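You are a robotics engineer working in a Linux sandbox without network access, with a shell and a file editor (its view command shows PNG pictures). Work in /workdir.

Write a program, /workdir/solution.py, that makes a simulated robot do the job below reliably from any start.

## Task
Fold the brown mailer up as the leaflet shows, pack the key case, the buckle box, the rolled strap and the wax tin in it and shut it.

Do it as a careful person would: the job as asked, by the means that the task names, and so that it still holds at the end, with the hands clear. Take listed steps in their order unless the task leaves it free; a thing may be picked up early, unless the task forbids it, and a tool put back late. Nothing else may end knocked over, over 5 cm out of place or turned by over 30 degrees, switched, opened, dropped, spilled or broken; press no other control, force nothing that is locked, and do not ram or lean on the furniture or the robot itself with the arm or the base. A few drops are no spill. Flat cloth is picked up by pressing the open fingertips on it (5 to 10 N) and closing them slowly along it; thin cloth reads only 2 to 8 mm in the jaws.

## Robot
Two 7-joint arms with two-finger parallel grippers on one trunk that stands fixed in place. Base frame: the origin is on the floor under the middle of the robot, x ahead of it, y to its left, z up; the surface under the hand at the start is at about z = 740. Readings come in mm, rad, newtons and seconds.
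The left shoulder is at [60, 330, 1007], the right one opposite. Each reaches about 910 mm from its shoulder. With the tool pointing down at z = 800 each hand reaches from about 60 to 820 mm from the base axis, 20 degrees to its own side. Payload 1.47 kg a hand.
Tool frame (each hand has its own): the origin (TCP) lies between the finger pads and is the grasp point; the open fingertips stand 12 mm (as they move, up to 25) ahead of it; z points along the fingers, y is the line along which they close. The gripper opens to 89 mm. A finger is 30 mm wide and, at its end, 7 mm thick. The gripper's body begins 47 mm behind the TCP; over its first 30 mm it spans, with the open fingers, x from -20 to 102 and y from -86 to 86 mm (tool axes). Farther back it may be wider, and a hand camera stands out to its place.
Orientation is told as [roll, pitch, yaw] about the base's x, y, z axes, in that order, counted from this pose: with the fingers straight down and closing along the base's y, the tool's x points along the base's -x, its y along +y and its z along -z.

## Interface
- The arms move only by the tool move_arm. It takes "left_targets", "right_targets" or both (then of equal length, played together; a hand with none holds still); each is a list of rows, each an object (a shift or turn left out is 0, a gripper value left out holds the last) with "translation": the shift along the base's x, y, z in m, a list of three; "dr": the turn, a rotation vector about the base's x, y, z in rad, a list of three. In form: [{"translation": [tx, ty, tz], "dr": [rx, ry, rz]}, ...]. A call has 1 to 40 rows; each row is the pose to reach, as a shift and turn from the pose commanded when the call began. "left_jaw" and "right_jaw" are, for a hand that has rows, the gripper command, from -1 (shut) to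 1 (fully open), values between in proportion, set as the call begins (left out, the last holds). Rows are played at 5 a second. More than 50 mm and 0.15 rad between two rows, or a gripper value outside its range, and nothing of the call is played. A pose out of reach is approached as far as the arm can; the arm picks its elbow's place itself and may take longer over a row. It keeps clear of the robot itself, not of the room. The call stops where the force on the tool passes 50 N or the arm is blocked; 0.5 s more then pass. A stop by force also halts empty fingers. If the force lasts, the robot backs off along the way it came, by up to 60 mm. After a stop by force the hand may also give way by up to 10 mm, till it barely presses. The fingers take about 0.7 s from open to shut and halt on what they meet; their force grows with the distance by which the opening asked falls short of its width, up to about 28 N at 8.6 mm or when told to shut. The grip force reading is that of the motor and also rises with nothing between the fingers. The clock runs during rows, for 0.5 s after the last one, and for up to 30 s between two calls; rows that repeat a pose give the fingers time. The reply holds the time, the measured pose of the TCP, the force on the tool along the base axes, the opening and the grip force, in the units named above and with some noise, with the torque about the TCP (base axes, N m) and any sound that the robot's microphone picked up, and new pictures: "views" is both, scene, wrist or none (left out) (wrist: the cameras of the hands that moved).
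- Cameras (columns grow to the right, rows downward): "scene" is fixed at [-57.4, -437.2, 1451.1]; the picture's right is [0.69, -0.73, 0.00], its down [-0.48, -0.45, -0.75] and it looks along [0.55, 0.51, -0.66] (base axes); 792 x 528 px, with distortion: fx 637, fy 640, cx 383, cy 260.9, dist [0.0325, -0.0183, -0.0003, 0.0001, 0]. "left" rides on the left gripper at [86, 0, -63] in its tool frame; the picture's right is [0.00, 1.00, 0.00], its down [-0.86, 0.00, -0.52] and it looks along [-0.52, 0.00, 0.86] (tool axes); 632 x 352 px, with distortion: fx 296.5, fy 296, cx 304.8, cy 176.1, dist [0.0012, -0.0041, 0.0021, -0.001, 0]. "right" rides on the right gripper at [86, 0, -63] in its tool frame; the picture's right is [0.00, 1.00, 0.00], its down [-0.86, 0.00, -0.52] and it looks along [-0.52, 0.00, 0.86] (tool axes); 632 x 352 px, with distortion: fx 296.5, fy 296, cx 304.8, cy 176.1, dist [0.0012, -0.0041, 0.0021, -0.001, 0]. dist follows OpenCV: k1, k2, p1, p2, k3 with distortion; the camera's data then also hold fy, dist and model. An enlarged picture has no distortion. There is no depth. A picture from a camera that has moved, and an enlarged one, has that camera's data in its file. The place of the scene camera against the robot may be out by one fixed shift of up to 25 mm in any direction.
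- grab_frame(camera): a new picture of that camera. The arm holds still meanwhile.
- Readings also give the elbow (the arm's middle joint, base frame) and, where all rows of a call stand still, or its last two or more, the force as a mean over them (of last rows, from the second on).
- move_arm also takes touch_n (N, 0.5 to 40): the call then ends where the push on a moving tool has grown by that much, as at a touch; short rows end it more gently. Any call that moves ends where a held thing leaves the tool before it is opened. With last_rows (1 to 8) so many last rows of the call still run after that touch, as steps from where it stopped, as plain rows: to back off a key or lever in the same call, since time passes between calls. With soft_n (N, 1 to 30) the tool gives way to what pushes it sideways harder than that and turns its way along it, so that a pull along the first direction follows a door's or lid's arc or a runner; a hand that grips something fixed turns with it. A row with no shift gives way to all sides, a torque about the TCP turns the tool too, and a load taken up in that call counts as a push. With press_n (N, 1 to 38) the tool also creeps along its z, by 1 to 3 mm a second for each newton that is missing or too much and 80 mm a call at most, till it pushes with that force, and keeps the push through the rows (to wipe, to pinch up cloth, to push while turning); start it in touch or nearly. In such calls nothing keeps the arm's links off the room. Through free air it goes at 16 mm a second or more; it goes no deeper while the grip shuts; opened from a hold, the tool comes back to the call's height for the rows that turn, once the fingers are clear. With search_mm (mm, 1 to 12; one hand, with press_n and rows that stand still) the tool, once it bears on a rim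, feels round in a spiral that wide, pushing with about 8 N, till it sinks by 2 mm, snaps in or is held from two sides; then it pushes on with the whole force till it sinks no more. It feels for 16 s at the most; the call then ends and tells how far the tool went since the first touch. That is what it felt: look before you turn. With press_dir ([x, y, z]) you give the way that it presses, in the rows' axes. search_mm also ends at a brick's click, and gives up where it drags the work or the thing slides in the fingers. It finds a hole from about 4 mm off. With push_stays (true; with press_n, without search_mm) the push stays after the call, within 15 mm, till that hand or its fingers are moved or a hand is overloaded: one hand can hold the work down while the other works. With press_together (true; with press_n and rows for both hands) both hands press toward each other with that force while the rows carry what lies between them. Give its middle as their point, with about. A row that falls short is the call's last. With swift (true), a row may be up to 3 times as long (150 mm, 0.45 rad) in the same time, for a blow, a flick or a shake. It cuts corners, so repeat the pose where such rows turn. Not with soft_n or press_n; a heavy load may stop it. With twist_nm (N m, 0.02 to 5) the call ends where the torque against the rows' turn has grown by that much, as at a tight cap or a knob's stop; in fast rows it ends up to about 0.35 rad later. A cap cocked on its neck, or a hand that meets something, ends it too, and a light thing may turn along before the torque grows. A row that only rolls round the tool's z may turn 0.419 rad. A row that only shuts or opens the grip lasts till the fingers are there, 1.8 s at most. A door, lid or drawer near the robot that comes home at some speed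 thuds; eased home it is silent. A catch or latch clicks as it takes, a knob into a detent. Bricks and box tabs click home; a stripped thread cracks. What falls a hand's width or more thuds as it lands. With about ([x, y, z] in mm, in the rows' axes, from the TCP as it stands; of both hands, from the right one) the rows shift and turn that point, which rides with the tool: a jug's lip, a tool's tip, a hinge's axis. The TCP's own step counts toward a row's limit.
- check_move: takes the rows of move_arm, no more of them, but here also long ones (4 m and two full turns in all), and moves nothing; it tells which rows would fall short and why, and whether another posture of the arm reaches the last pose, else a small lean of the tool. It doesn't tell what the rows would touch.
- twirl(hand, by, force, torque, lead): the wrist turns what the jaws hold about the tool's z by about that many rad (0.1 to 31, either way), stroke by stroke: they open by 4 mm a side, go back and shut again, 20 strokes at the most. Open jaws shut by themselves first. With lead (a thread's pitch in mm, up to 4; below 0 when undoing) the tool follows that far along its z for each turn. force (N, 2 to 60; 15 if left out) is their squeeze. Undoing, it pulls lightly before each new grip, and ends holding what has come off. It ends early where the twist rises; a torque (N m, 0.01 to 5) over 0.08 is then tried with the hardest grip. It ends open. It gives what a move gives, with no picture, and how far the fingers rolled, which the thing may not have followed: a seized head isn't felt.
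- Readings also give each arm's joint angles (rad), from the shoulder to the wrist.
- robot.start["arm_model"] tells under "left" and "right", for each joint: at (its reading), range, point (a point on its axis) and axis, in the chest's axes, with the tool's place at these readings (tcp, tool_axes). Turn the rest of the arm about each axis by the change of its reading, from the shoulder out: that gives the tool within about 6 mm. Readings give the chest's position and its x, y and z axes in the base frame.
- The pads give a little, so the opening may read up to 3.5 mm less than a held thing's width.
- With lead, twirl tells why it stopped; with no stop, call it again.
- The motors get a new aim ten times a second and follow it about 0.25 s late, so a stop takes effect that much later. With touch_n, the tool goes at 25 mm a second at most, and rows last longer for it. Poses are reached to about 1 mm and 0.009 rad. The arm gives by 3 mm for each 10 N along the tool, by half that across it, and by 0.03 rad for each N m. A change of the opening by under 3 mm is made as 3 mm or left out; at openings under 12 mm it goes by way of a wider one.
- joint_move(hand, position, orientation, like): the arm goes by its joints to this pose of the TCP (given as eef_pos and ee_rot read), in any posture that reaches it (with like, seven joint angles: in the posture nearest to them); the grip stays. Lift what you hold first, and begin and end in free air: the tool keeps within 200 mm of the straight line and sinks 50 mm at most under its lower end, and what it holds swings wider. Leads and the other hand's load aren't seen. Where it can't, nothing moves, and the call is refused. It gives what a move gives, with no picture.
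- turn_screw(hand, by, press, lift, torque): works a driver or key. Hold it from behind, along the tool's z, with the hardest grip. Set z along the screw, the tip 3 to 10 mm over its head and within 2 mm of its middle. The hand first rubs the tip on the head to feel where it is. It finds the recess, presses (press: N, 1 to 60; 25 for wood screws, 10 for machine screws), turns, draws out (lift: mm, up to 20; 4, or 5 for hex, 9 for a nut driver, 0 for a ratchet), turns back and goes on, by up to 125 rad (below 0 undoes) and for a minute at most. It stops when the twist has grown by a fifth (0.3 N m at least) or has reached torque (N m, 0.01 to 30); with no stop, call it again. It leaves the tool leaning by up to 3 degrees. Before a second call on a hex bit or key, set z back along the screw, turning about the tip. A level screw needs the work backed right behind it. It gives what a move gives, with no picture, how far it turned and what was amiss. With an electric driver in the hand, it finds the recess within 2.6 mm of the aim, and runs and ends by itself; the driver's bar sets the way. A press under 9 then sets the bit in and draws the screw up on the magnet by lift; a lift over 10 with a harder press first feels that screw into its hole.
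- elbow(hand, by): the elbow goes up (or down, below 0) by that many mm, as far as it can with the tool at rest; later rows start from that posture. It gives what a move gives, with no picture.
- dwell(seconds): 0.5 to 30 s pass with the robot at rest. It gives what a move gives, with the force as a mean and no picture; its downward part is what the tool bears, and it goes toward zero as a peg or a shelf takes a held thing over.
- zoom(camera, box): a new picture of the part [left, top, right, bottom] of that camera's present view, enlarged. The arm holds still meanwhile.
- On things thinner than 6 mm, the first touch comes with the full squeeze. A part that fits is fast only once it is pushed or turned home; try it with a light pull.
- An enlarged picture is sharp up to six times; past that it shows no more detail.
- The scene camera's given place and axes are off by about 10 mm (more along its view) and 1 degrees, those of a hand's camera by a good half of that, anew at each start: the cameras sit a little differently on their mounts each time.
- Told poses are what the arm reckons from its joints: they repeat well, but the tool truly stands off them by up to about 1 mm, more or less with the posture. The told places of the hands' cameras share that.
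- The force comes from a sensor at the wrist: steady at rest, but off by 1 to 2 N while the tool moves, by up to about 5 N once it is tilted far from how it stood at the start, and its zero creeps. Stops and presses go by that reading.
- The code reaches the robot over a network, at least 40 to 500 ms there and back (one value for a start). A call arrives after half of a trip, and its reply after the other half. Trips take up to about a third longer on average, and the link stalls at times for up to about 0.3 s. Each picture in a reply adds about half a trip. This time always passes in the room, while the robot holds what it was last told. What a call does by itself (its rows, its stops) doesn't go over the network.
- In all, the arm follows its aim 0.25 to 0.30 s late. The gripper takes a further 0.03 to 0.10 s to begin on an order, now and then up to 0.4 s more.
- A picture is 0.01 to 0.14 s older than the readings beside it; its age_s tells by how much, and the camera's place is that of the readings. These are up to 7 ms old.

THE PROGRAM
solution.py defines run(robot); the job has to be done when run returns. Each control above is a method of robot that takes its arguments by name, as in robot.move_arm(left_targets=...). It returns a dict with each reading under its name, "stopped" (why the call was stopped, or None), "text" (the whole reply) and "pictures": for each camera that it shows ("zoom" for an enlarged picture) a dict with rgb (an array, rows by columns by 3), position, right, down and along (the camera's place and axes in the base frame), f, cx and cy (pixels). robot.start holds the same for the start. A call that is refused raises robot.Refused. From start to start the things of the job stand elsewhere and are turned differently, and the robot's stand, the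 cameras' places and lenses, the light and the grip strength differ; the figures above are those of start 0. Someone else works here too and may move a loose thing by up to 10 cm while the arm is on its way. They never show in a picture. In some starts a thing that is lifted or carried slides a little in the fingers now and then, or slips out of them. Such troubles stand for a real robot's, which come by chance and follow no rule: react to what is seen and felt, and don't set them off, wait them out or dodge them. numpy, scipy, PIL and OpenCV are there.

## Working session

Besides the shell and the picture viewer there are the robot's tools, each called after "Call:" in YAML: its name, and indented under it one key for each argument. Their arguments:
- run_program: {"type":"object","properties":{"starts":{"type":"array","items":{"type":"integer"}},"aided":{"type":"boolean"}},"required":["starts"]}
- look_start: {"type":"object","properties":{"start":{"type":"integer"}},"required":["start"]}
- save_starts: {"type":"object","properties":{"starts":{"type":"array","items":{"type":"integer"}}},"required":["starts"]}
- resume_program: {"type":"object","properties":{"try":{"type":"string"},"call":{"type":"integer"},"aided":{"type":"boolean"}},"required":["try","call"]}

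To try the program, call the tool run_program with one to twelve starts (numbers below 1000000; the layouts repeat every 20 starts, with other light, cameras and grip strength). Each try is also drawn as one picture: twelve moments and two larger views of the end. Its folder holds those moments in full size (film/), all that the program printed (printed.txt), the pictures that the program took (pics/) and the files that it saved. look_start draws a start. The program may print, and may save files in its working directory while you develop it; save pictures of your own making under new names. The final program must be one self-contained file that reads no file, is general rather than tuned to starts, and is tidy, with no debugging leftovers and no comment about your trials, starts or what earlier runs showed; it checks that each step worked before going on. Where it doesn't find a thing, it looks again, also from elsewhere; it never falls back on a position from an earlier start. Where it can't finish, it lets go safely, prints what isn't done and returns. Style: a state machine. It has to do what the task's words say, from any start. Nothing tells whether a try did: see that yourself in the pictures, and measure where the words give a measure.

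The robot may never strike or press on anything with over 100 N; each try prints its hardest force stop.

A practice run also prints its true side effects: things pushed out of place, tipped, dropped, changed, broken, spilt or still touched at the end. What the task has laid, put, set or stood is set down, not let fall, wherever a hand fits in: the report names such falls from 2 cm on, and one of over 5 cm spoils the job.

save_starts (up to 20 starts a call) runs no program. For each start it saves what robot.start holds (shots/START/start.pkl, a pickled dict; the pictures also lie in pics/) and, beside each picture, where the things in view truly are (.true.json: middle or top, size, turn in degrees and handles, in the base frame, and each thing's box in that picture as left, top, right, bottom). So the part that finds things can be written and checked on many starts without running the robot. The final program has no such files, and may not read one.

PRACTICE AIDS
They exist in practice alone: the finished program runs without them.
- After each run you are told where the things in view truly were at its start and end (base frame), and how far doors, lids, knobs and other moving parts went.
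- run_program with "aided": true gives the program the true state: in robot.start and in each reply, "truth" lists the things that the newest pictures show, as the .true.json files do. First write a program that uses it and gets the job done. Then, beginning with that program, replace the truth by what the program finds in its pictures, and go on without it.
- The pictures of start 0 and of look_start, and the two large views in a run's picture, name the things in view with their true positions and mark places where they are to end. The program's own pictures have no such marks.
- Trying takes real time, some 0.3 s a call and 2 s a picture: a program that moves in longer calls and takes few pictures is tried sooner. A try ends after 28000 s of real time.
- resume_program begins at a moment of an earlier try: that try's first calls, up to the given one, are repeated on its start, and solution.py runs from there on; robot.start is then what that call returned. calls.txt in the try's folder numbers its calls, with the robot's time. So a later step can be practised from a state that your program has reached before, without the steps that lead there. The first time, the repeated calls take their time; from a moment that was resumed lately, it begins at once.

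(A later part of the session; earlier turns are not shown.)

```bash
cd /workdir; cat src/b_arms.py
```

```text
# ---------------------------------------------------------------- the arms


class Trouble(Exception):
    """A step did not work."""


class ArmModel:
    """One arm's kinematics, used to ask for a posture with the elbow upright."""

    def __init__(self, start, side):
        model = start["arm_model"][HAND[side]]
        chest = Pose(start["chest position"], np.array(start["chest axes"], float).T)
        self.at, self.range = np.array(model["at"]), np.array(model["range"])
        self.points, self.axes = chest(model["point"]), np.array(model["axis"]) @ chest.R.T
        self.axes /= np.linalg.norm(self.axes, axis=1)[:, None]
        self.tool = chest @ Pose(model["tcp"], Rotation.from_matrix(np.array(model["tool_axes"]).T).as_matrix())

    def forward(self, joints):
        """The tool's pose and its Jacobian (lengths in units of 300 mm)."""
        moved, points, axes = Pose(), [], []
        turns = Rotation.from_rotvec(self.axes * (joints - self.at)[:, None]).as_matrix()
        for point, axis, R in zip(self.points, self.axes, turns):
            points.append(moved(point))
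            axes.append(moved.R @ axis)
            moved = moved @ Pose(point - R @ point, R)
        tool = moved @ self.tool
        return tool, np.hstack([np.cross(axes, tool.p - np.array(points)) / 300, axes]).T

    @staticmethod
    def strain(joints):
        """How far each joint is from where it leaves the arm most freedom."""
        return joints * vec(0, 0, 0.7, 0, 0.3, 0, 0) + 2 * np.eye(7)[6] * (joints[6] - np.clip(joints[6], -2.2, 2.2))

    def solve(self, goal, joints, relax=0):
        """The joints that reach `goal`, after `relax` steps of easing the posture, and by how much they miss it."""
        for count in range(relax + 8):
            tool, J = self.forward(joints)
            error = np.append((goal.p - tool.p) / 300, Rotation.from_matrix(goal.R @ tool.R.T).as_rotvec())
            inverse = J.T @ np.linalg.inv(J @ J.T + 1e-4 * np.eye(6))
            change = inverse @ error - (count < relax) * 0.6 * (np.eye(7) - inverse @ J) @ self.strain(joints)
            joints = np.clip(joints + change * min(1, 0.4 / (np.abs(change).max() + 1e-9)),
                             self.range[:, 0] + 0.05, self.range[:, 1] - 0.05)
        return joints, 300 * np.linalg.norm(error)

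    def posture(self, pose, then):
        """Joints for `pose` from which a straight move to `then` ends in an easy posture."""
        found = [self.solve(then, vec(0.6, 0.1, 0, 1.6, 0, 1.3, roll), 50) for roll in (-2.5, 0, 2.5)]
        joints = min(found, key=lambda f: f[1] + np.abs(self.strain(f[0])).sum())[0]
        for part in sweep(0, 1, 0.125):
            joints = self.solve(then.towards(pose, part), joints)[0]
        return joints


class Arms:
    """Moves the hands through poses given in the base frame."""

    ROWS = 40
    MOST_LAG = 24  # an arm that yields much more than this counts as blocked
    JOINT_GIVE = vec(0.9, 0.85, 1.45, 1.3, 0.5, 1.5, 4) / 1000  # rad per N m

    def __init__(self, robot):
        self.robot = robot
        self.last = robot.start
        self.aim = {side: self.pose(side) for side in HAND}
        self.model = {side: ArmModel(robot.start, side) for side in HAND}

    def read(self, side, name):
        return self.last[f"{HAND[side]}_{name}"]

    def pose(self, side):
        return Pose(self.read(side, "eef_pos"), Rotation.from_euler("xyz", self.read(side, "ee_rot")).as_matrix()
                    @ TOOL_DOWN)

    def force(self, side):
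        return np.array(self.last.get(f"{HAND[side]}_mean force", self.read(side, "force")), float)

    def opening(self, side):
        return self.read(side, "gripper_width")

    def settle(self, side):
        """Takes the measured pose for the commanded one; right where the hand bears no load."""
        self.aim[side] = self.pose(side)

    def bearing(self, side, pose, force):
        """The pose to command so that the yielding arm stands at `pose` with its fingertips exerting `force`."""
        along = pose.R[:, 2]
        J = self.model[side].forward(np.array(self.read(side, "joint angles")))[1] * vec(*[0.3] * 3, 1, 1, 1)[:, None]
        give = J @ (self.JOINT_GIVE * (J.T @ np.append(force, np.cross(0.024 * along, force))))
        shift = 1000 * give[:3] + 0.14 * force + 0.16 * along * (along @ force)
        return Pose(pose.p + shift, Rotation.from_rotvec(give[3:]).as_matrix() @ pose.R)

    def press(self, side, pose, force):
        """Sets the fingertips down at `pose` from just above it and makes them exert `force`."""
        self.move({side: [pose + Z * 12, pose + Z * 3]}, hold=1)
        force = force * min(1, self.MOST_LAG / (np.linalg.norm(self.bearing(side, pose, force).p - pose.p) + 1e-9))
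        free = self.force(side)
        self.move({side: self.bearing(side, pose, 0.8 * force)}, step=5, hold=1)
        self.move({side: self.bearing(side, self.aim[side], force + self.force(side) - free)}, step=5, hold=1)

    def dwell(self, seconds):
        self.last = self.robot.dwell(seconds=seconds)

    def swing_to(self, side, pose, then):
        """Goes to a pose in free air by the joints, in a posture fit for working at `then`."""
        self.last = self.robot.joint_move(
            hand=HAND[side], position=pose.p.tolist(), like=self.model[side].posture(pose, then).tolist(),
            orientation=Rotation.from_matrix(pose.R @ TOOL_DOWN).as_euler("xyz").tolist())
        self.settle(side)

    def move(self, ways, jaws=None, step=40.0, hold=0, **options):
        """Plays `ways` (side: a pose, or a list of poses) with rows of at most `step` mm and `hold` rows at rest."""
        ways = {side: way if isinstance(way, list) else [way] for side, way in ways.items()}
        rows = {side: [] for side in ways}
        at = {side: self.aim[side] for side in ways}
        legs = max(map(len, ways.values()))
        for leg in range(legs):
            goal = {side: way[min(leg, len(way) - 1)] for side, way in ways.items()}
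            need = [max(np.linalg.norm(goal[side].p - at[side].p) / step,
                        Rotation.from_matrix(goal[side].R @ at[side].R.T).magnitude() / 0.14) for side in ways]
            count = max(1, int(np.ceil(max(need) - 1e-6)))
            pause = count > 1 and step > 20 and leg + 1 < legs  # lets the lagging arm reach a corner
            for side in ways:
                rows[side] += [at[side].towards(goal[side], (row + 1) / count) for row in range(count)]
                rows[side] += [goal[side]] * pause
            at = goal
        for side in ways:
            rows[side] += [at[side]] * hold
        for first in range(0, len(rows[side]), self.ROWS):
            self.play({side: way[first:first + self.ROWS] for side, way in rows.items()}, jaws or {}, options)
            if self.last["stopped"]:
                break

    def play(self, rows, jaws, options):
        call = dict(options)
        for side, way in rows.items():
            start = self.aim[side]
            call[HAND[side] + "_targets"] = [
                {"translation": ((pose.p - start.p) / 1000).tolist(),
                 "dr": Rotation.from_matrix(pose.R @ start.R.T).as_rotvec().tolist()} for pose in way]
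            if side in jaws:
                call[HAND[side] + "_jaw"] = float(np.clip(jaws[side] / 44.5 - 1, -1, 1))
        self.last = self.robot.move_arm(**call)
        for side, way in rows.items():
            self.aim[side] = way[-1]
            short = f"{HAND[side]} hand out of reach" in self.last["text"]
            if self.last["stopped"] or (short and np.linalg.norm(self.pose(side).p - way[-1].p) > 2):
                self.settle(side)
```

```bash
cd /workdir; cat dev/c1.py; cat dev/t8.py; cat dev/dbg.py; cat dev/mk.sh
```

```text
def holder(x,y,towards,tilt,camera):
    """closed fingers standing on the card"""
    P=fingers(vec(x,y,0),lean(towards,tilt),camera)
    r=tip_reach(0); low=min(P([(a*u,b*v,r-w) for a in(1,-1) for b in(1,-1) for u,v,w in((15.5,7,0),(8.5,13,8))])[:,2])
    return P+Z*(CARD-low)
def ready(A,F,goals,jaws):
    '''up and out to each hand's own side, round by the joints, and in to above the goal'''
    def post(s,R): return Pose(F(vec(-30,s*270,170)),R)
    A.move({s:[Pose(np.append(A.aim[s].p[:2],max(A.aim[s].p[2],F.p[2]+130)),A.aim[s].R),post(s,A.aim[s].R)] for s in goals},jaws={s:jaws[s] for s in goals})
    for s,g in goals.items(): A.swing_to(s,post(s,(F@g).R),F@g)
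    A.move({s:[F@Pose(np.append(g.p[:2],max(g.p[2],130)),g.R),F@g] for s,g in goals.items()})
def pry(robot,A,side,pose,inward,along,grip,resist,last,step,ease=1.0):
    '''friction lift: pose(a), inward(a) = direction of the grip force, along(a) = way the edge goes'''
    start=pose(0); off=-inward(0)*8
    A.move({side:[start+off+Z*10,start+off+Z*2]},step=8,hold=1); free=A.force(side)
    extra=0
    def push(a,down=0): return A.bearing(side,pose(a),(grip*np.interp(a,[18,40],[1,ease])+extra)*inward(a)+resist*min(a/15,1)*along(a)-Z*down)
    A.move({side:[start+off*.7-Z*1.5,push(0,2.5),push(step/2)]},step=4,hold=2)
    extra=float(np.clip(grip+(A.force(side)-free)@inward(0),-3,6)); print('extra',round(extra,1))
    A.move({side:[push(a) for a in sweep(0,last,step)]},hold=2)
    f=free-A.force(side); print('grip %.1f lift %.1f'%(f@inward(last),f@along(last)))
    if f@inward(last)<1.5 and getattr(robot.r,'fake',0) is not True: raise Trouble('no lift')
W=60
def back_pad(a,r=171.5,drop=0,back=6):
    yaw=np.degrees(np.arctan(0.355*max(cos(a),0))); n=turn(Z,yaw)@X
    p=vec(64+r*cos(a)+1.5*sin(a),116,1.5+r*sin(a)-1.5*cos(a))
    up=turn(X,-np.interp(a,[20,70],[0,15]))@lean(n,back)
    return fingers(p-up*drop,up,turn(Z,yaw)@Y,W,n)
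def back_wall(robot,A,F):
    robot.tag='BW'
    hold=holder(-35,0,vec(-1,-0.3,0),25,vec(0.3,1,0))
    ready(A,F,{LEFT:back_pad(0,180)+Z*10,RIGHT:hold+Z*14},{LEFT:W,RIGHT:0})
    A.press(RIGHT,F@hold,F.R@vec(2,0,-28))
    pry(robot,A,LEFT,lambda a:F@back_pad(a,171),lambda a:-F.R@vec(cos(a),0.3,sin(a)),lambda a:F.R@vec(-sin(a),0,cos(a)),8.5,1.5,52,1.5,0.8)
    robot.expect(back=43,lid=12)
    A.dwell(3)
    robot.expect(back=16,lid=2)
    A.move({LEFT:[F@back_pad(a,np.interp(a,[14,26,44],[180,171,168])) for a in sweep(52,14,4)]+[F@back_pad(10,176,22,15)]},hold=2)
    def over(a): return F@back_pad(a,170,np.interp(a,[20,100],[22,16]),np.interp(a,[40,90,150],[15,6,14]))
    robot.expect(back=100,lid=10)
    A.move({LEFT:[over(b) for b in sweep(10,106,3)]},hold=10)
    robot.expect(back=50,lid=2)
    A.move({LEFT:[over(b) for b in sweep(106,38,6)]})
    side=holder(-15,-198,-Y,15,X)
    A.move({RIGHT:[F@hold+Z*5,F@hold+Z*20,F@(hold+vec(-20,-198,20)),F@side+Z*20]},step=30)
    A.press(RIGHT,F@side,-Z*28)
    robot.expect(back=133,lid=8)
    A.move({LEFT:[over(b) for b in sweep(38,138,3.2)]},hold=1)
    A.dwell(5)
    robot.expect(back=76,lid=2)
    A.move({LEFT:[over(b) for b in sweep(138,60,6)]},hold=1)
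    A.move({LEFT:over(60)+F.R@vec(0,130,30),RIGHT:[F@side+Z*5,F@side+Z*60]})
def front_pad(a,r=62,drop=0,back=7):
    u=vec(-cos(a),0,sin(a)); p=vec(-64,62,1.5)+u*r-1.5*vec(sin(a),0,cos(a))
    up=turn(X,np.interp(a,[30,90],[0,10]))@lean(-X,back)
    return fingers(p-(up if a<90+back else u)*drop,up,-Y,W,-X)
def front_wall(robot,A,F):
    robot.tag='FW'
    line=holder(8,84,Y,33,Y); hold=holder(24,150,Y,25,Y)
    ready(A,F,{LEFT:line+Z*14,RIGHT:front_pad(0,70)+Z*10},{LEFT:0,RIGHT:W})
    A.press(LEFT,F@line,F.R@vec(-6,0,-30))
    pry(robot,A,RIGHT,lambda a:F@front_pad(a),lambda a:F.R@vec(cos(a),0,-sin(a)),lambda a:F.R@vec(sin(a),0,cos(a)),13,4,48,2)
    robot.expect(front=46)
    A.dwell(3)
    robot.expect(front=20)
    A.move({RIGHT:[F@front_pad(a,np.interp(a,[20,34,48],[70,61,59])) for a in sweep(48,20,4)]+[F@front_pad(16,68,13,20)]},hold=2)
    A.move({LEFT:[F@line+Z*5,F@line+Z*14,F@hold+Z*14]},step=25)
    A.press(LEFT,F@hold,F.R@vec(-2,0,-30))
    def over(a,load=1): return A.bearing(RIGHT,F@front_pad(a,62,np.interp(a,[20,100],[13,10]),20),load*F.R@vec(np.interp(a,[0,90,125,150],[0,4,2,0]),0,np.interp(a,[0,90,125,140,152],[4.5,0,-4,-8,-14])))
    robot.expect(front=120)
    A.move({RIGHT:[over(b) for b in sweep(16,120,3)]})
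    robot.expect(front=152,left_front_ear=-40,right_front_ear=-40)
    A.move({RIGHT:[over(b) for b in sweep(120,152,1.5)]},hold=1)
    A.dwell(8)
    robot.expect(front=88,left_front_ear=-18,right_front_ear=-18)
    A.move({RIGHT:[over(b,0.3) for b in sweep(152,70,5)]},hold=1)
    A.move({RIGHT:over(70,0)+Z*70,LEFT:[F@hold+Z*15,F@(hold+vec(-20,90,60))]})
def shift(robot,A,F,G):
    robot.tag='shift'
    grip=fingers(vec(-64-28*cos(88),30,1.5+28*sin(88)),lean(-X,2),-Y)
    up=-grip.R[:,2]
    A.move({RIGHT:[F@(grip+up*70),F@(grip+up*45),F@grip]},jaws={RIGHT:40},step=20)
    A.move({RIGHT:F@grip},jaws={RIGHT:0},hold=3)
    A.move({RIGHT:G@grip},step=10,hold=1)
    A.move({RIGHT:G@grip},jaws={RIGHT:30},hold=2)
    A.move({RIGHT:G@(grip+up*70)})

def drag(robot,A,F,G):
    robot.tag='drag'
    way=1 if F.yaw>G.yaw else -1
    def foot(s,gap,z): return fingers(vec(s*way*(65+15.5+gap),s*(159.5+7+gap),z),Z,X)
    for s in HAND: A.swing_to(s,F@foot(s,8,200),F.towards(G,.5)@foot(s,8,0))
    A.move({s:F@foot(s,8,15) for s in HAND},jaws={LEFT:0,RIGHT:0})
    A.move({s:[F@foot(s,8,-1.5),F@foot(s,0.5,-1.5)] for s in HAND},step=5,hold=1)
    A.move({s:[F.towards(G,f)@foot(s,0.5,-1.5) for f in sweep(0,1,0.1)] for s in HAND},step=15,hold=1)
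    A.move({s:[G@foot(s,6,2),G@foot(s,6,60)] for s in HAND},step=20)
def floor_hold(s): return holder(-3,s*50,s*Y,20,s*Y)
def support(R,n,opening=0):
    """how far a closed pair of fingertips reaches along n beyond their middle"""
    return R[:,:2]@(vec(15.5,8)*np.tanh(3*n@R[:,:2]))
def ears(robot,A,F,s):
    robot.tag='ears'
    def tip(way,g,r=42,gap=0):
        wall='back' if way>0 else 'front'; name=f'{HAND[s]} {wall} ear'
        T=folded(name,{wall:76 if way>0 else 87,name:g})
        out=turn(Z,s*max(way,0)*np.interp(g,[-20,40,130],[-20,0,32]))@(s*Y)
        P=fingers(T(vec(way*(64+(12 if way>0 else 18)),s*(100+r),-gap)),lean(out,33),out)
        return P-support(P.R,T.R[:,2])*vec(1,1,0)
    for way,name,g0 in((-1,'front',-38),(1,'back',-22)):
        k=f'{HAND[s]}_{name}_ear'; start=tip(way,g0,47,4)
        if way==-1:
            ready(A,F,{s:start+s*Y*60,-s:floor_hold(-s)+Z*14},{LEFT:0,RIGHT:0})
            A.press(-s,F@floor_hold(-s),-Z*25)
        else:
            A.move({s:F@(start+s*Y*75)},hold=1)
        A.move({s:F@start},step=20)
        robot.expect(**{k:140})
        A.move({s:[F@tip(way,g,np.interp(g,[0,40],[47,42])) for g in sweep(g0,143,5)]},hold=2)
        A.dwell(4)
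        robot.expect(**{k:80})
        A.move({s:[F@tip(way,g) for g in sweep(143,55,10)]+[F@(tip(way,55)+s*Y*85)]},hold=1)

def side_wall(robot,A,F,s,first):
    robot.tag='side'; n=HAND[s]; out=s*Y
    def ex(o,t=0,i=0): robot.expect(**{n+'_outer':o,n+'_top':t,n+'_inner':i})
    def rim(a): return F@fingers(vec(-60-15.5,s*(103+102*cos(a)),102*sin(a)),Z,X)
    near=holder(-3,s*55,-out,10,-out)
    ready(A,F,{s:F.inverse()@rim(0)+vec(-8,0,12),-s:near+Z*14},{LEFT:0,RIGHT:0})
    A.press(-s,F@near,F.R@vec(-3,0,-32))
    pry(robot,A,s,rim,lambda a:F.R@X,lambda a:F.R@vec(0,-s*sin(a),cos(a)),5.2,1.7,42,1.5)
    ex(40); A.dwell(3); ex(16)
    A.move({s:[A.bearing(s,rim(a),F.R@X*np.interp(a,[18,30],[0,5])) for a in sweep(42,18,4)]+[rim(18)-F.R@X*10]})
    def hand(u,z,tilt,w,finger,pitch=17): return F@fingers(vec(-30,s*u,z),turn(X,-s*tilt)@lean(-X,pitch),X,w,finger)
    def lift(a,r=113,w=0): return hand(103+r*cos(a)+9*sin(a)+4,1.5+r*sin(a)-9*cos(a),35,w,-out,np.interp(a,[20,70],[0,17]))
    A.move({s:[rim(18)+F.R@vec(-10,s*60,0),lift(11,150)],-s:[F@near+Z*30,F@floor_hold(-s)+Z*30]},step=25)
    A.press(-s,F@floor_hold(-s),-Z*25)
    def roll(f,w,tilt,outer=86,r=46):
        name=n+' inner'; half=(f+90-outer)/2
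        T=folded(name,{n+' outer':outer,n+' top':half,name:half})
        R=(F.inverse()@hand(0,0,tilt,w,-out)).R; normal=T.R[:,2]; away=R[:,1]*np.sign(R[:,1]@-out)
        reach=15.5*abs(R[:,0]@normal)+max(0,7*away@normal)
        p=T(vec(0,s*(173+r),-reach))
        return hand(s*p[1],p[2],tilt,w,-out)
    ex(84); robot.expect(**{n+'_front_ear':85,n+'_back_ear':85})
    A.move({s:[lift(11)]+[lift(a,np.interp(a,[40,75],[113,118])) for a in sweep(11,78,4)]+[roll(0,0,35)]},step=15,hold=1)
    A.move({s:roll(0,60,35)},jaws={s:60},hold=1)
    ex(86,44,44)
    A.move({s:[roll(f,60,np.interp(f,[0,85],[35,30])) for f in sweep(0,85,5)]},hold=2)
    if first:
        name=HAND[-s]+' back ear'
        def pull(a,gap=0): return F@(fingers(folded(name,{'back':a,name:84})(vec(64+51.6+gap,-s*146,1.5)),lean(-X,18),-out))
        A.move({-s:[F@floor_hold(-s)+Z*5,F@floor_hold(-s)+Z*85,pull(70,20),pull(70,3)]},step=25,hold=1)
        robot.expect(back=90)
        A.move({-s:[A.bearing(-s,pull(a),-Z*np.interp(a,[70,74,88,92],[0,7,7,14])) for a in sweep(70,92,1.5)]},hold=2)
    for f,w,tilt in ((108,53,20),(125,46,12),(140,38,6),(153,30,3),(165,22,0)):
        ex(84,(f+6)/2,(f+6)/2)
        A.move({s:roll(f,w,tilt,84,44)},jaws={s:w},step=4,hold=3)
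    ex(90,90,90); robot.expect(**{n+'_front_ear':90,n+'_back_ear':90})
    grip=hand(99.5,23,0,0,None)
    A.move({s:grip},jaws={s:0},step=2,hold=5)
    A.move({s:grip},jaws={s:24},hold=2)
    A.move({h:A.pose(h)+Z*80 for h in HAND})
    robot.grab_frame(camera=n)
def run(robot):
    robot=Spy(robot); A=Arms(robot); F=robot.frame()
    front_wall(robot,A,robot.frame())
    G=level_pose(465,215,740,18); shift(robot,A,robot.frame(),G)
    ears(robot,A,robot.frame(G),LEFT)
    ears(robot,A,robot.frame(),RIGHT)
    side_wall(robot,A,robot.frame(),LEFT,True)
    side_wall(robot,A,robot.frame(),RIGHT,False)

# ---- development aids
import pickle
from PIL import Image
np.set_printoptions(precision=1, suppress=True, linewidth=200)
TN={'front wall':'front','back wall':'back','lid':'lid'}
def tname(n):
    n=n.replace('brown mailer ','')
    if n in TN: return TN[n]
    if 'tuck' in n: return 'tuck'
    return n.replace(' lid wing',' wing').replace(' outer wall',' outer').replace(' wall top',' top').replace(' inner wall',' inner')
class Spy:
    """wraps the robot, logs every call"""
    def __init__(s,robot):
        s.r=robot; s.start=robot.start; s.Refused=robot.Refused; s.log=[]; s.ang={}; s.box=None; s.things={}; s.n=0; s.tag=''; s.quiet=False; s.short=0; s.cmd={}; s.want={}; s.line=(0,)
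        s.note(robot.start,'start')
    def note(s,r,what):
        for t in r.get('truth',[]):
            if t['name']=='brown mailer': s.box=t
            elif 'now' in t: s.ang[tname(t['name'])]=t['now']
            else: s.things[t['name']]=t
        if 'left_eef_pos' not in r: return
        e={k:v for k,v in r.items() if k not in('pictures','truth','arm_model')}; e.update(cmd={h:(c.p,c.R) for h,c in s.cmd.items() if c is not None},ang=dict(s.ang),box=s.box,things=dict(s.things),n=s.n,tag=s.tag,what=what)
        s.log.append(e); pickle.dump(s.log,open('log.pkl','wb'))
        M=turn(Z,s.box['yaw']+90) if s.box else np.eye(3)
        f=lambda h:' '.join('%.0f'%v for v in np.array(r.get(h+'_mean force',r[h+'_force']))@M)
        prev=s.log[-2]['ang'] if len(s.log)>1 else {}
        ch=' '.join(f"{''.join(w[0] for w in k.split()).upper() if ' ' in k else k}={v:.0f}" for k,v in s.ang.items() if abs(v-prev.get(k,0))>1.5)
        bx=f"({s.box['centre'][0]:.0f},{s.box['centre'][1]:.0f},{s.box['centre'][2]-741.5:.0f}) {s.box['yaw']+90:.0f}/{s.box['tilt']}" if s.box else ''
        ex=[l for l in r['text'].split('\n') if any(k in l for k in('out of reach','sound','heard','click','thud'))]
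        if any('out of reach' in e for e in ex): s.short+=1
        line=(ch,bx,[np.round(np.array(r[h+'_force'])/3).tolist() for h in('left','right')]); same=line[1:]==s.line[1:] and not ch; s.line=line
        if (not s.quiet and not same) or ex or r.get('stopped'):
            print(f"{s.n} t{r['t']:.0f} {s.tag} L[{f('left')}]w{r['left_gripper_width']:.0f} R[{f('right')}]w{r['right_gripper_width']:.0f} {bx} {ch}",*(['STOP',r['stopped'][:110]] if r.get('stopped') else []),*[e.replace('out of reach, approached as far as the arm can','SHORT')[:150] for e in ex])
    def expect(s,**k):
        s.want=dict(s.want,**{n.replace('_',' '):v for n,v in k.items()})
    def angle(s,name):
        return s.want.get(name,0) if (getattr(s.r,'fake',0) is True) else s.ang[name]
    def frame(s,guess=None):
        if guess is not None and (getattr(s.r,'fake',0) is True):
            s.box=dict(s.box,centre=[*guess.p[:2],741.5],yaw=guess.yaw-90); s.r.r['truth']=[s.box]; return guess
        return level_pose(s.box['centre'][0],s.box['centre'][1],740,s.box['yaw']+90)
    def __getattr__(s,name):
        f=getattr(s.r,name)
        def g(**k):
            if s.short>=2: raise RuntimeError('short twice')
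            if (getattr(s.r,'fake',0) is True): s.r.want=s.want; s.r.tag=s.tag
            r=f(**k); s.n+=1
            for h in('left','right'):
                if name=='move_arm' and h+'_targets' in k and s.cmd.get(h) is not None:
                    w=k[h+'_targets'][-1]; s.cmd[h]=None if 'press_n' in k or 'soft_n' in k else Pose(s.cmd[h].p+1000*np.array(w['translation']),Rotation.from_rotvec(w['dr']).as_matrix()@s.cmd[h].R)
                if h+'_eef_pos' in r and (r.get('stopped') or (np.linalg.norm(r[h+'_force'])<1.0 and (s.cmd.get(h) is None or name=='joint_move'))): s.cmd[h]=Pose(r[h+'_eef_pos'],Rotation.from_euler('xyz',r[h+'_ee_rot']).as_matrix()@TOOL_DOWN)
            if name in('zoom','grab_frame'):
                q=s.quiet; s.quiet=True; s.note(r,name); s.quiet=q
                for c,p in r['pictures'].items():
                    pickle.dump(dict(p,box=s.box,ang=dict(s.ang),things=dict(s.things)),open(f'p{s.n:03d}_{c}.pkl','wb'))
            elif name!='check_move': s.note(r,name)
            return r
        return g
#!/bin/bash
cd /workdir; cat src/a_geom.py src/b_arms.py dev/dbg.py "$@" > solution.py
```

```bash
cd /workdir; cat dev/fake.py; cat dev/view.py; cat dev/tip.py; cat dev/comp.py; cat dev/lib0.py | head -80
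```

```text
import sys,pickle,json,glob,os
G={}; exec(open('/workdir/solution.py').read(),G); globals().update({k:v for k,v in G.items() if k[:2]!='__'})
class Fake:
    fake=True
    class Refused(Exception): pass
    def __init__(s,n,log=None):
        s.start=pickle.load(open(f'/workdir/shots/{n}/start.pkl','rb')); D={}
        for f in glob.glob(f'/workdir/shots/{n}/pics/*.true.json'):
            for t in json.load(open(f))['things']: D[t['name']]=t
        s.start['truth']=list(D.values()); s.r=dict(s.start); s.r.pop('pictures')
        if log:
            e=log; s.r.update({k:v for k,v in e.items() if k in s.r}); s.r['truth']=[e['box']]+list(e['things'].values())+[dict(name=k,now=v) for k,v in e['ang'].items()]
        s.m={h:ArmModel(s.start,h) for h in HAND}; s.q={h:np.array(s.r[HAND[h]+'_joint angles']) for h in HAND}
        s.start.update(s.r); s.cmd={h:Pose(s.r[HAND[h]+'_eef_pos'],Rotation.from_euler('xyz',s.r[HAND[h]+'_ee_rot']).as_matrix()@TOOL_DOWN) for h in HAND}; s.trace=[]
    want={}; tag=''; had=None; snaps=[]
    def snap(s,part=1.0):
        if s.had is None: s.had={t['name']:t['now'] for t in s.start['truth'] if 'now' in t}; s.had={tname(k):v for k,v in s.had.items()}
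        b=[t for t in s.r['truth'] if t['name']=='brown mailer'][0]; F=level_pose(b['centre'][0],b['centre'][1],740,b['yaw']+90).inverse()
        ang={k:v+(s.want.get(k,v)-v)*part for k,v in s.had.items()}
        if part==1.0: s.had=ang
        return ang,F
    def reply(s,text=''):
        ang,F=s.snap(); s.r['truth']=[t for t in s.r['truth'] if 'now' not in t]+[dict(name=k,now=v) for k,v in ang.items()]
        for h in HAND:
            n=HAND[h]; s.r[n+'_eef_pos']=s.cmd[h].p.tolist(); s.r[n+'_ee_rot']=Rotation.from_matrix(s.cmd[h].R@TOOL_DOWN).as_euler('xyz').tolist(); s.r[n+'_joint angles']=s.q[h].tolist()
        s.r['text']=text; return dict(s.r)
    def ik(s,h,goal):
        m=s.m[h]; q=s.q[h]
        for i in range(25):
            t,J=m.forward(q); e=np.append((goal.p-t.p)/300,Rotation.from_matrix(goal.R@t.R.T).as_rotvec())
            if np.linalg.norm(e)<1e-3: break
            d=J.T@np.linalg.solve(J@J.T+1e-3*np.eye(6),e); q=np.clip(q+d*min(1,.2/np.abs(d).max()),m.range[:,0],m.range[:,1])
        s.q[h]=q; return 300*np.linalg.norm(e)
    def move_arm(s,**k):
        text=''; P={h:[s.cmd[h]] for h in HAND}; s.calls=getattr(s,'calls',0)+1
        for h in HAND:
            rows=k.get(HAND[h]+'_targets')
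            if not rows: continue
            assert len(rows)<=40; p0=s.cmd[h]; prev=p0; n=len(rows)
            if HAND[h]+'_jaw' in k: s.r[HAND[h]+'_gripper_width']=(k[HAND[h]+'_jaw']+1)*44.5
            for i,r in enumerate(rows):
                g=Pose(p0.p+1000*np.array(r['translation']),Rotation.from_rotvec(r['dr']).as_matrix()@p0.R)
                assert np.linalg.norm(g.p-prev.p)<=50 and Rotation.from_matrix(g.R@prev.R.T).magnitude()<=.15,(i,g.p-prev.p,Rotation.from_matrix(g.R@prev.R.T).magnitude()); prev=g
                P[h].append(g); e=s.ik(h,g); s.trace.append((h,s.q[h].copy()))
                if e>3 and not text: text=f"{HAND[h]} hand out of reach row {i} by {e:.0f} q={np.round(s.q[h],2).tolist()}"
            s.cmd[h]=prev
        s.r['t']+=n*.2+.7
        for i in sorted(set(list(range(n,0,-max(1,n//5))))):
            ang,F=s.snap(i/n*0.99999); s.snaps.append((s.spy.n+1,s.tag,i,ang,[(F@P[h][min(i,len(P[h])-1)],s.r[HAND[h]+'_gripper_width']) for h in HAND]))
        return s.reply(text)
    def joint_move(s,hand,position,orientation,like):
        h=LEFT if hand=='left' else RIGHT; s.q[h]=np.array(like); s.cmd[h]=Pose(position,Rotation.from_euler('xyz',orientation).as_matrix()@TOOL_DOWN); e=s.ik(h,s.cmd[h]); s.r['t']+=6
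        return s.reply(f'{hand} hand out of reach {e:.0f}' if e>3 else '')
    def dwell(s,seconds): s.r['t']+=seconds; return s.reply()
    def zoom(s,**k): return dict(s.reply(),pictures={})
    grab_frame=zoom
if __name__=='__main__':
    log=None
    if len(sys.argv)>3: log={e['n']:e for e in pickle.load(open(sorted(glob.glob('/workdir/runs/%s*'%sys.argv[2]))[-1]+'/log.pkl','rb'))}[int(sys.argv[3])]
    os.makedirs('/workdir/fake',exist_ok=True); os.chdir('/workdir/fake')
    f=Fake(int(sys.argv[1]),log)
    oi=Spy.__init__
    def ni(s,r): oi(s,r); s.quiet=True; s.short=-5; r.spy=s
    Spy.__init__=ni
    Arms.bearing=lambda self,side,pose,force:pose
    G['run'](f)
    for h in HAND:
        Q=np.array([q for k,q in f.trace if k==h])
        if len(Q): print(HAND[h],'min',np.round(Q.min(0),1).tolist(),'max',np.round(Q.max(0),1).tolist())
    print('t',round(f.r['t']))
    if not os.environ.get('NOC'):
        V={'__name__':'v'}; exec(open('/workdir/dev/view.py').read(),V); worst={}; lim=float(os.environ.get('LIM',3))
        for n,tag,i,ang,H in f.snaps:
            W=worst.setdefault((n,tag),{})
            for nm,(T,w) in zip('LR',H):
                if T.p[2]<330:
                    for d,k,p in V['near'](T,w,ang,lim):
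                        key=(nm,k.rstrip('-1'),p.replace('left','l').replace('right','r')); W[key]=min(W.get(key,(99,0)),(float(d),i))
            if np.linalg.norm(H[0][0].p-H[1][0].p)<350:
                g=V['handgap'](*H[0],*H[1])
                if g[0]<15: key=('LR',g[1].rstrip('-1'),g[2].rstrip('-1')); W[key]=min(W.get(key,(99,0)),(float(g[0]),i))
        prev={}
        for (n,tag),W in worst.items():
            L=[f"{k[0]}.{k[1]}/{k[2]} {v[0]:.0f}@{v[1]}" for k,v in sorted(W.items(),key=lambda kv:kv[1]) if k[1]!='plate' or k[0]=='LR' or os.environ.get('PL') if k not in prev or abs(prev[k][0]-v[0])>.5]
            prev=W
            if L: print(n,tag,'; '.join(L[:7]))
    if os.environ.get('Q'):
        for h in os.environ['Q']:
            h={'L':'left','R':'right'}[h]; p=None
            for e in f.spy.log:
                q=np.round(e[h+'_joint angles'],1)
                if p is None or np.abs(q-p).max()>.35: print(h[0],e['n'],e['tag'],e['what'][:5],q.tolist()); p=q
import sys,glob,pickle
exec(open('/workdir/src/a_geom.py').read()); exec(open('/workdir/dev/dbg.py').read())
def boxmesh(lo,hi,T=Pose()):
    c=np.array([[x,y,z] for x in(lo[0],hi[0]) for y in(lo[1],hi[1]) for z in(lo[2],hi[2])],float)
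    return [T(c[list(f)]) for f in((0,1,3,2),(4,6,7,5),(0,4,5,1),(2,3,7,6),(0,2,6,4),(1,5,7,3))]
def bar(a,b,hx,hy):
    z=unit(b-a); y=unit(np.cross(z,X)) if abs(z[0])<.9 else Y; x=np.cross(y,z)
    return (vec(-hx,-hy,0),vec(hx,hy,np.linalg.norm(b-a)),Pose(a,np.column_stack([x,y,z])))
def handboxes(w):
    t=tip_reach(w); B={}
    ky=np.interp(w,[0,30,60,89],[46,62,74,80]); kz=np.interp(w,[0,30,60,89],[-52,-57,-65,-78])
    for s in(1,-1):
        f=lambda a,b:(min(s*a,s*b),max(s*a,s*b))
        y=f(w/2,w/2+7); B['plate%d'%s]=(vec(-15.5,y[0],t-42),vec(15.5,y[1],t),Pose())
        y=f(w/2+7,w/2+13); B['rib%d'%s]=(vec(-8.5,y[0],t-46),vec(8.5,y[1],t-8),Pose())
        B['link%d'%s]=bar(vec(0,s*(w/2+9),t-46),vec(0,s*ky,kz),9,8)
        B['knuck%d'%s]=bar(vec(0,s*ky,kz+5),vec(0,s*35,-88),9,8)
        B['inlink%d'%s]=bar(vec(0,s*(w/2+9),t-46),vec(0,s*20,-72),17,7)
    B['palm']=(vec(-22,-30,-80),vec(22,30,-50),Pose())
    B['body']=(vec(-37,-48,-150),vec(37,48,-80),Pose())
    B['blackbox']=(vec(-60,-25,-140),vec(-30,25,-80),Pose())
    B['camera']=bar(vec(86,0,-63),vec(99,0,-85),21,21)
    B['bracket']=bar(vec(90,0,-85),vec(35,0,-125),10,10)
    B['wrist']=(vec(-42,-42,-300),vec(42,42,-150),Pose())
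    return B
def panelpts(name,ang,d=4):
    o=np.array(PANELS[name][3],float); lo=o.min(0); hi=o.max(0)
    G=np.stack(np.meshgrid(np.arange(lo[0],hi[0],d),np.arange(lo[1],hi[1],d)),-1).reshape(-1,2)
    G=G[[cv2.pointPolygonTest(o.astype(np.float32),tuple(map(float,g)),False)>=0 for g in G]]
    E=np.concatenate([np.linspace(a,b,int(np.linalg.norm(b-a)/2)+2) for a,b in zip(o,np.roll(o,-1,0))])
    P=np.concatenate([G,E]); return np.c_[P,np.full(len(P),1.5)]
_pp={}
def sdf(P,b):
    q=b[2].inverse()(P); d=np.abs(q-(b[0]+b[1])/2)-(b[1]-b[0])/2
    return np.linalg.norm(np.maximum(d,0),axis=1)+np.minimum(d.max(1),0)
def near(T,w,ang,lim=8):
    out=[]; B=handboxes(w); Ti=T.inverse()
    for n in PANELS:
        if n not in _pp: _pp[n]=panelpts(n,ang)
        P=(Ti@folded(n,ang))(_pp[n]); ds={k:sdf(P,b).min()-1.5 for k,b in B.items()}
        for k,d in ds.items():
            if d<lim: out.append((round(d,1),k,n))
    for k,b in B.items():
        z=min(f[:,2].min() for f in boxmesh(b[0],b[1],T@b[2]))
        if z<lim: out.append((round(z,1),k,'table'))
    return sorted(out)
def handgap(T1,w1,T2,w2):
    best=(1e9,)
    for k,b in handboxes(w1).items():
        g=np.stack(np.meshgrid(*[np.linspace(b[0][i],b[1][i],5) for i in range(3)]),-1).reshape(-1,3); P=(T2.inverse()@T1@b[2])(g)
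        for k2,b2 in handboxes(w2).items(): best=min(best,(round(sdf(P,b2).min(),1),k,k2))
    return best
def render(ang,hands,views=('front','side','top'),S=420,s=1.0,at=(0,0,80),floor=Pose(),items=()):
    F=[]
    for n,(p,_,_,o) in PANELS.items():
        T=floor@folded(n,ang); o=np.array(o,float); col=(200,160,110) if 'ear' not in n else (225,140,80)
        if 'inner' in n or 'top' in n: col=(215,195,110)
        for z in(0,3): F.append((T(np.c_[o,np.full(len(o),z)]),col))
        for a,b in zip(o,np.roll(o,-1,0)): F.append((T([[*a,0],[*b,0],[*b,3],[*a,3]]),(120,90,50)))
    for T,w,col in hands:
        for k,b in handboxes(w).items(): F+=[(f,col) for f in boxmesh(b[0],b[1],T@b[2])]
    for T,sz in items: F+=[(f,(220,60,60)) for f in boxmesh(-sz/2,sz/2,T)]
    out=[]
    for v in views:
        r,u={'front':(-Y,Z),'side':(X,Z),'top':(-Y,X),'iso':(unit(vec(.6,-.8,0)),unit(vec(.45,.34,.8))),'iso2':(unit(vec(-.6,-.8,0)),unit(vec(.45,-.34,.8)))}[v]; u=unit(u-(u@r)*r); d=np.cross(u,r)
        im=np.full((S,S,3),245,np.uint8); zb=np.full((S,S),1e9)
        for P,col in F:
            q=P-np.array(at,float); uv=np.c_[S/2+s*q@r,S/2-s*q@u]; dep=q@d
            n=np.cross(P-P.mean(0),np.roll(P,-1,0)-P.mean(0)).sum(0); n/=np.linalg.norm(n)+1e-9
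            if abs(n@d)<1e-3: continue
            x0,y0=np.clip(np.floor(uv.min(0)).astype(int),0,S); x1,y1=np.clip(np.ceil(uv.max(0)).astype(int)+1,0,S)
            if x1<=x0 or y1<=y0: continue
            m=np.zeros((y1-y0,x1-x0),np.uint8); pp=np.round((uv-[x0,y0])*8).astype(np.int32); cv2.fillPoly(m,[pp],1,shift=3); cv2.polylines(m,[pp],True,2,shift=3)
            yy,xx=np.mgrid[y0:y1,x0:x1]; z=dep[0]-((xx-uv[0,0])/s*(n@r)-(yy-uv[0,1])/s*(n@u))/(n@d); z=np.clip(z,dep.min(),dep.max())
            k=(m>0)&(z<zb[y0:y1,x0:x1]); zb[y0:y1,x0:x1][k]=z[k]; sh=.65+.35*abs(n@unit(vec(.3,.5,.8)))
            im[y0:y1,x0:x1][k]=np.array(col)*sh; im[y0:y1,x0:x1][k&(m==2)]=np.array(col)*.45
        if v in('front','side'): y=int(S/2+s*at[2]); cv2.line(im,(0,y),(S,y),(0,120,0),1)
        cv2.putText(im,v,(4,S-6),0,.4,(0,0,0),1); out.append(im)
    return np.hstack(out)
def state(e):
    b=e['box']; F=level_pose(b['centre'][0],b['centre'][1],740,b['yaw']+90); H=[]
    for h,col in(('left',(110,140,230)),('right',(120,200,130))):
        T=F.inverse()@Pose(e[h+'_eef_pos'],Rotation.from_euler('xyz',e[h+'_ee_rot']).as_matrix()@TOOL_DOWN); H.append((T,e[h+'_gripper_width'],col))
    return F,H
if __name__=='__main__':
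    a=sys.argv[1:]; kw={}
    while a and '=' in a[0]: k,v=a.pop(0).split('='); kw[k]=v if k=='run' else eval(v) if k!='views' else v.split(',')
    r=str(kw.pop('run','')); run='/workdir/fake' if r=='f' else sorted(glob.glob('/workdir/runs/%s*'%r))[-1]; log={e['n']:e for e in pickle.load(open(run+'/log.pkl','rb'))}
    ims=[]
    for n in map(int,a):
        e=log[n]; F,H=state(e)
        print(n,e['tag'],{k:v for k,v in e['ang'].items() if abs(v)>1})
        for h,(T,w,c) in zip('LR',H): print('  ',h,'tip',T(vec(0,0,tip_reach(w))),[(float(d),k,p) for d,k,p in near(T,w,e['ang'],4)][:7])
        print('   gap',handgap(*H[0][:2],*H[1][:2]))
        it=[(F.inverse()@level_pose(*t['centre'],t['yaw']),np.array(t['size'])) for k,t in e['things'].items() if 'size' in t and 'centre' in t and len(t['size'])==3]
        im=render(e['ang'],H,items=it,**kw); cv2.putText(im,f"{n} {e['tag']}",(4,14),0,.5,(200,0,0),1); ims.append(im)
    per=max(1,1400//ims[0].shape[1])
    while len(ims)%per: ims.append(ims[0]*0)
    Image.fromarray(np.vstack([np.hstack(ims[i:i+per]) for i in range(0,len(ims),per)])).save('/workdir/pics/v.png')
import sys,glob,pickle
exec(open('/workdir/src/a_geom.py').read()); exec(open('/workdir/dev/dbg.py').read())
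run=sorted(glob.glob('/workdir/runs/%s*'%sys.argv[1]))[-1]; log={e['n']:e for e in pickle.load(open(run+'/log.pkl','rb'))}
for n in map(int,sys.argv[3:]):
    e=log[n]; b=e['box']; F=level_pose(b['centre'][0],b['centre'][1],740,b['yaw']+90)
    for h in {'L':['left'],'R':['right'],'B':['left','right']}[sys.argv[2]]:
        T=F.inverse()@Pose(e[h+'_eef_pos'],Rotation.from_euler('xyz',e[h+'_ee_rot']).as_matrix()@TOOL_DOWN); w=e[h+'_gripper_width']
        print(n,h[0],'w',w,'ff',e[h+'_finger_force'],'tips',T(vec(0,w/2,tip_reach(w))),T(vec(0,-w/2,tip_reach(w))),'z',np.round(T.R[:,2],2).tolist(),'F',np.array(e[h+'_force'])@F.R,'M',np.round(np.array(e[h+'_moment'])@F.R,2).tolist())
import sys,glob,pickle
exec(open('/workdir/src/a_geom.py').read()); exec(open('/workdir/src/b_arms.py').read())
np.set_printoptions(precision=2,suppress=True,linewidth=200)
st=pickle.load(open('/workdir/shots/11/start.pkl','rb'))
A=[];B=[];I=[]
for f in sorted(glob.glob('/workdir/runs/*/log.pkl')):
    L=pickle.load(open(f,'rb')); seen=set()
    for e in L:
        for s,h in HAND.items():
            if h not in e.get('cmd',{}): continue
            F=np.array(e[h+'_force']); M=np.array(e[h+'_moment'])
            if np.linalg.norm(F)<5: continue
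            key=(h,tuple(np.round(e['cmd'][h][0])))
            if key in seen: continue
            seen.add(key)
            T=Pose(e[h+'_eef_pos'],Rotation.from_euler('xyz',e[h+'_ee_rot']).as_matrix()@TOOL_DOWN)
            d=T.p-e['cmd'][h][0]; r=Rotation.from_matrix(T.R@e['cmd'][h][1].T).as_rotvec()
            _,J=ArmModel(st,s).forward(np.array(e[h+'_joint angles'])); J=J.copy(); J[:3]*=.3
            tau=J.T@np.r_[F,M]
            Acol=np.c_[J*tau]; Acol[:3]*=1000; Acol[3:]*=300
            z=T.R[:,2]; ex=np.zeros((6,3)); ex[:3,0]=z*(z@F); ex[:3,1]=F-z*(z@F); ex[3:,2]=M*300
            A.append(np.c_[Acol,ex]); B.append(np.r_[d,r*300]); I.append((f[14:17],e['n'],h[0],F))
from scipy.optimize import nnls
x,_=nnls(np.vstack(A),np.concatenate(B)); print('1/k',x[:7]*1000,'extra',x[7:])
for a,b,i in list(zip(A,B,I))[-int(sys.argv[1]):]: print(*i,'d',b,'err',a@x-b)
print('rms',np.sqrt(np.mean([(a@x-b)[:3]**2 for a,b in zip(A,B)])))
import numpy as np, cv2, pickle
from scipy.spatial.transform import Rotation as Rot, Slerp
from PIL import Image
np.set_printoptions(precision=1, suppress=True, linewidth=200)
R0=np.diag([-1.,1,-1])
def rx(a): return Rot.from_euler('x',a,degrees=True).as_matrix()
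def ry(a): return Rot.from_euler('y',a,degrees=True).as_matrix()
def rz(a): return Rot.from_euler('z',a,degrees=True).as_matrix()
def V(*a): return np.array(a,float)
def rot_of(e): return Rot.from_euler('xyz',e).as_matrix()@R0
def split(h,p,R):
    ax=np.cross(V(0,0,-1),R[:,2]); n=np.linalg.norm(ax)
    sw=ax/max(n,1e-12)*np.arctan2(n,-R[2,2])
    Y=Rot.from_rotvec(-sw).as_matrix()@R@R0.T; yaw=np.arctan2(Y[1,0],Y[0,0])
    sg=1 if h=='left' else -1
    hd=np.arctan2(p[1]-330*sg,p[0]-60)
    return sw,hd+sg*((sg*(yaw-hd)+0.25)%(2*np.pi)-0.25)
class Bot:
    def __init__(s,robot):
        s.r=robot; s.last=robot.start; s.n=0
        s.cmd={h:(np.array(robot.start[h+'_eef_pos'],float),rot_of(robot.start[h+'_ee_rot'])) for h in('left','right')}
    def meas(s,h): return np.array(s.last[h+'_eef_pos'],float),rot_of(s.last[h+'_ee_rot'])
    def sync(s,h): s.cmd[h]=s.meas(h)
    def play(s,paths,jaws={},**kw):
        n=len(next(iter(paths.values())))
        for i in range(0,n,40):
            a=dict(kw)
            if i+40<n: a.pop('views',None)
            for h,P in paths.items():
                p0,Q0=s.cmd[h]
                a[h+'_targets']=[{'translation':((p-p0)/1000).tolist(),'dr':Rot.from_matrix(Q@Q0.T).as_rotvec().tolist()} for p,Q in P[i:i+40]]
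                if h in jaws: a[h+'_jaw']=float(np.clip(jaws[h]/89*2-1,-1,1))
            s.last=s.r.move_arm(**a); s.n+=1
            for l in s.last['text'].split('\n'):
                if 'reach' in l or 'short' in l or 'clear' in l: print('  !!',s.n,l)
            if s.last['stopped']:
                print('STOP',s.n,s.last['stopped'])
                for h in paths: s.sync(h)
                break
            for h,P in paths.items():
                s.cmd[h]=P[i:i+40][-1]
                if h+' hand out of reach' in s.last['text'] and np.linalg.norm(s.meas(h)[0]-s.cmd[h][0])>2: s.sync(h)
        return s.last
    def go(s,step=40,rstep=0.13,jaws={},hold=0,**kw):
        """left=/right= : list of (p,R) waypoints (same count)"""
        W={h:kw.pop(h) for h in('left','right') if h in kw}
        W={h:([w] if isinstance(w,tuple) else w) for h,w in W.items()}
        cur={h:s.cmd[h] for h in W}; paths={h:[] for h in W}
        for k in range(len(next(iter(W.values())))):
            n=1
            tg={h:(np.array(W[h][k][0],float) if W[h][k][0] is not None else cur[h][0], W[h][k][1] if W[h][k][1] is not None else cur[h][1]) for h in W}
            dec={h:(split(h,*cur[h]),split(h,*tg[h])) for h in W}
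            for h in W:
                (s0,y0),(s1,y1)=dec[h]
                n=max(n,int(np.ceil(np.linalg.norm(tg[h][0]-cur[h][0])/step-1e-6)),int(np.ceil(np.hypot(np.linalg.norm(s1-s0),y1-y0)/rstep-1e-6)))
            for h in W:
                (s0,y0),(s1,y1)=dec[h]
                for i in range(1,n+1):
                    f=i/n
                    paths[h].append((cur[h][0]+(tg[h][0]-cur[h][0])*f,Rot.from_rotvec(s0+(s1-s0)*f).as_matrix()@rz(np.degrees(y0+(y1-y0)*f))@R0))
            cur=tg
        for h in W: paths[h]+=[paths[h][-1]]*hold
        return s.play(paths,jaws,**kw)
    def zoom(s,cam,box,name):
        p=s.r.zoom(camera=cam,box=[int(b) for b in box])['pictures']['zoom']; s.n+=1
        Image.fromarray(p['rgb']).save(name+'.png'); pickle.dump(p,open(name+'.pkl','wb')); return p
    def grab(s,cam,name=None):
        r=s.r.grab_frame(camera=cam); s.n+=1; s.lastpic=r
        p=r['pictures'][cam]
        if name: Image.fromarray(p['rgb']).save(name+'.png'); pickle.dump(p,open(name+'.pkl','wb'))
        return p
def project(p,P):
    d=np.asarray(P,float)-p['position']; z=d@p['along']; x=d@p['right']/z; y=d@p['down']/z
    if 'dist' in p:
        k1,k2,p1,p2,k3=p['dist']; r2=x*x+y*y; g=1+k1*r2+k2*r2**2+k3*r2**3
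        x,y=x*g+2*p1*x*y+p2*(r2+2*x*x), y*g+p1*(r2+2*y*y)+2*p2*x*y
    return np.stack([p['f']*x+p['cx'],p.get('fy',p['f'])*y+p['cy']],-1)
def truth(r): return {t['name'].replace('brown mailer ',''):t for t in r.get('truth',[])}
def angs(r):
    T=truth(r); s=''
```

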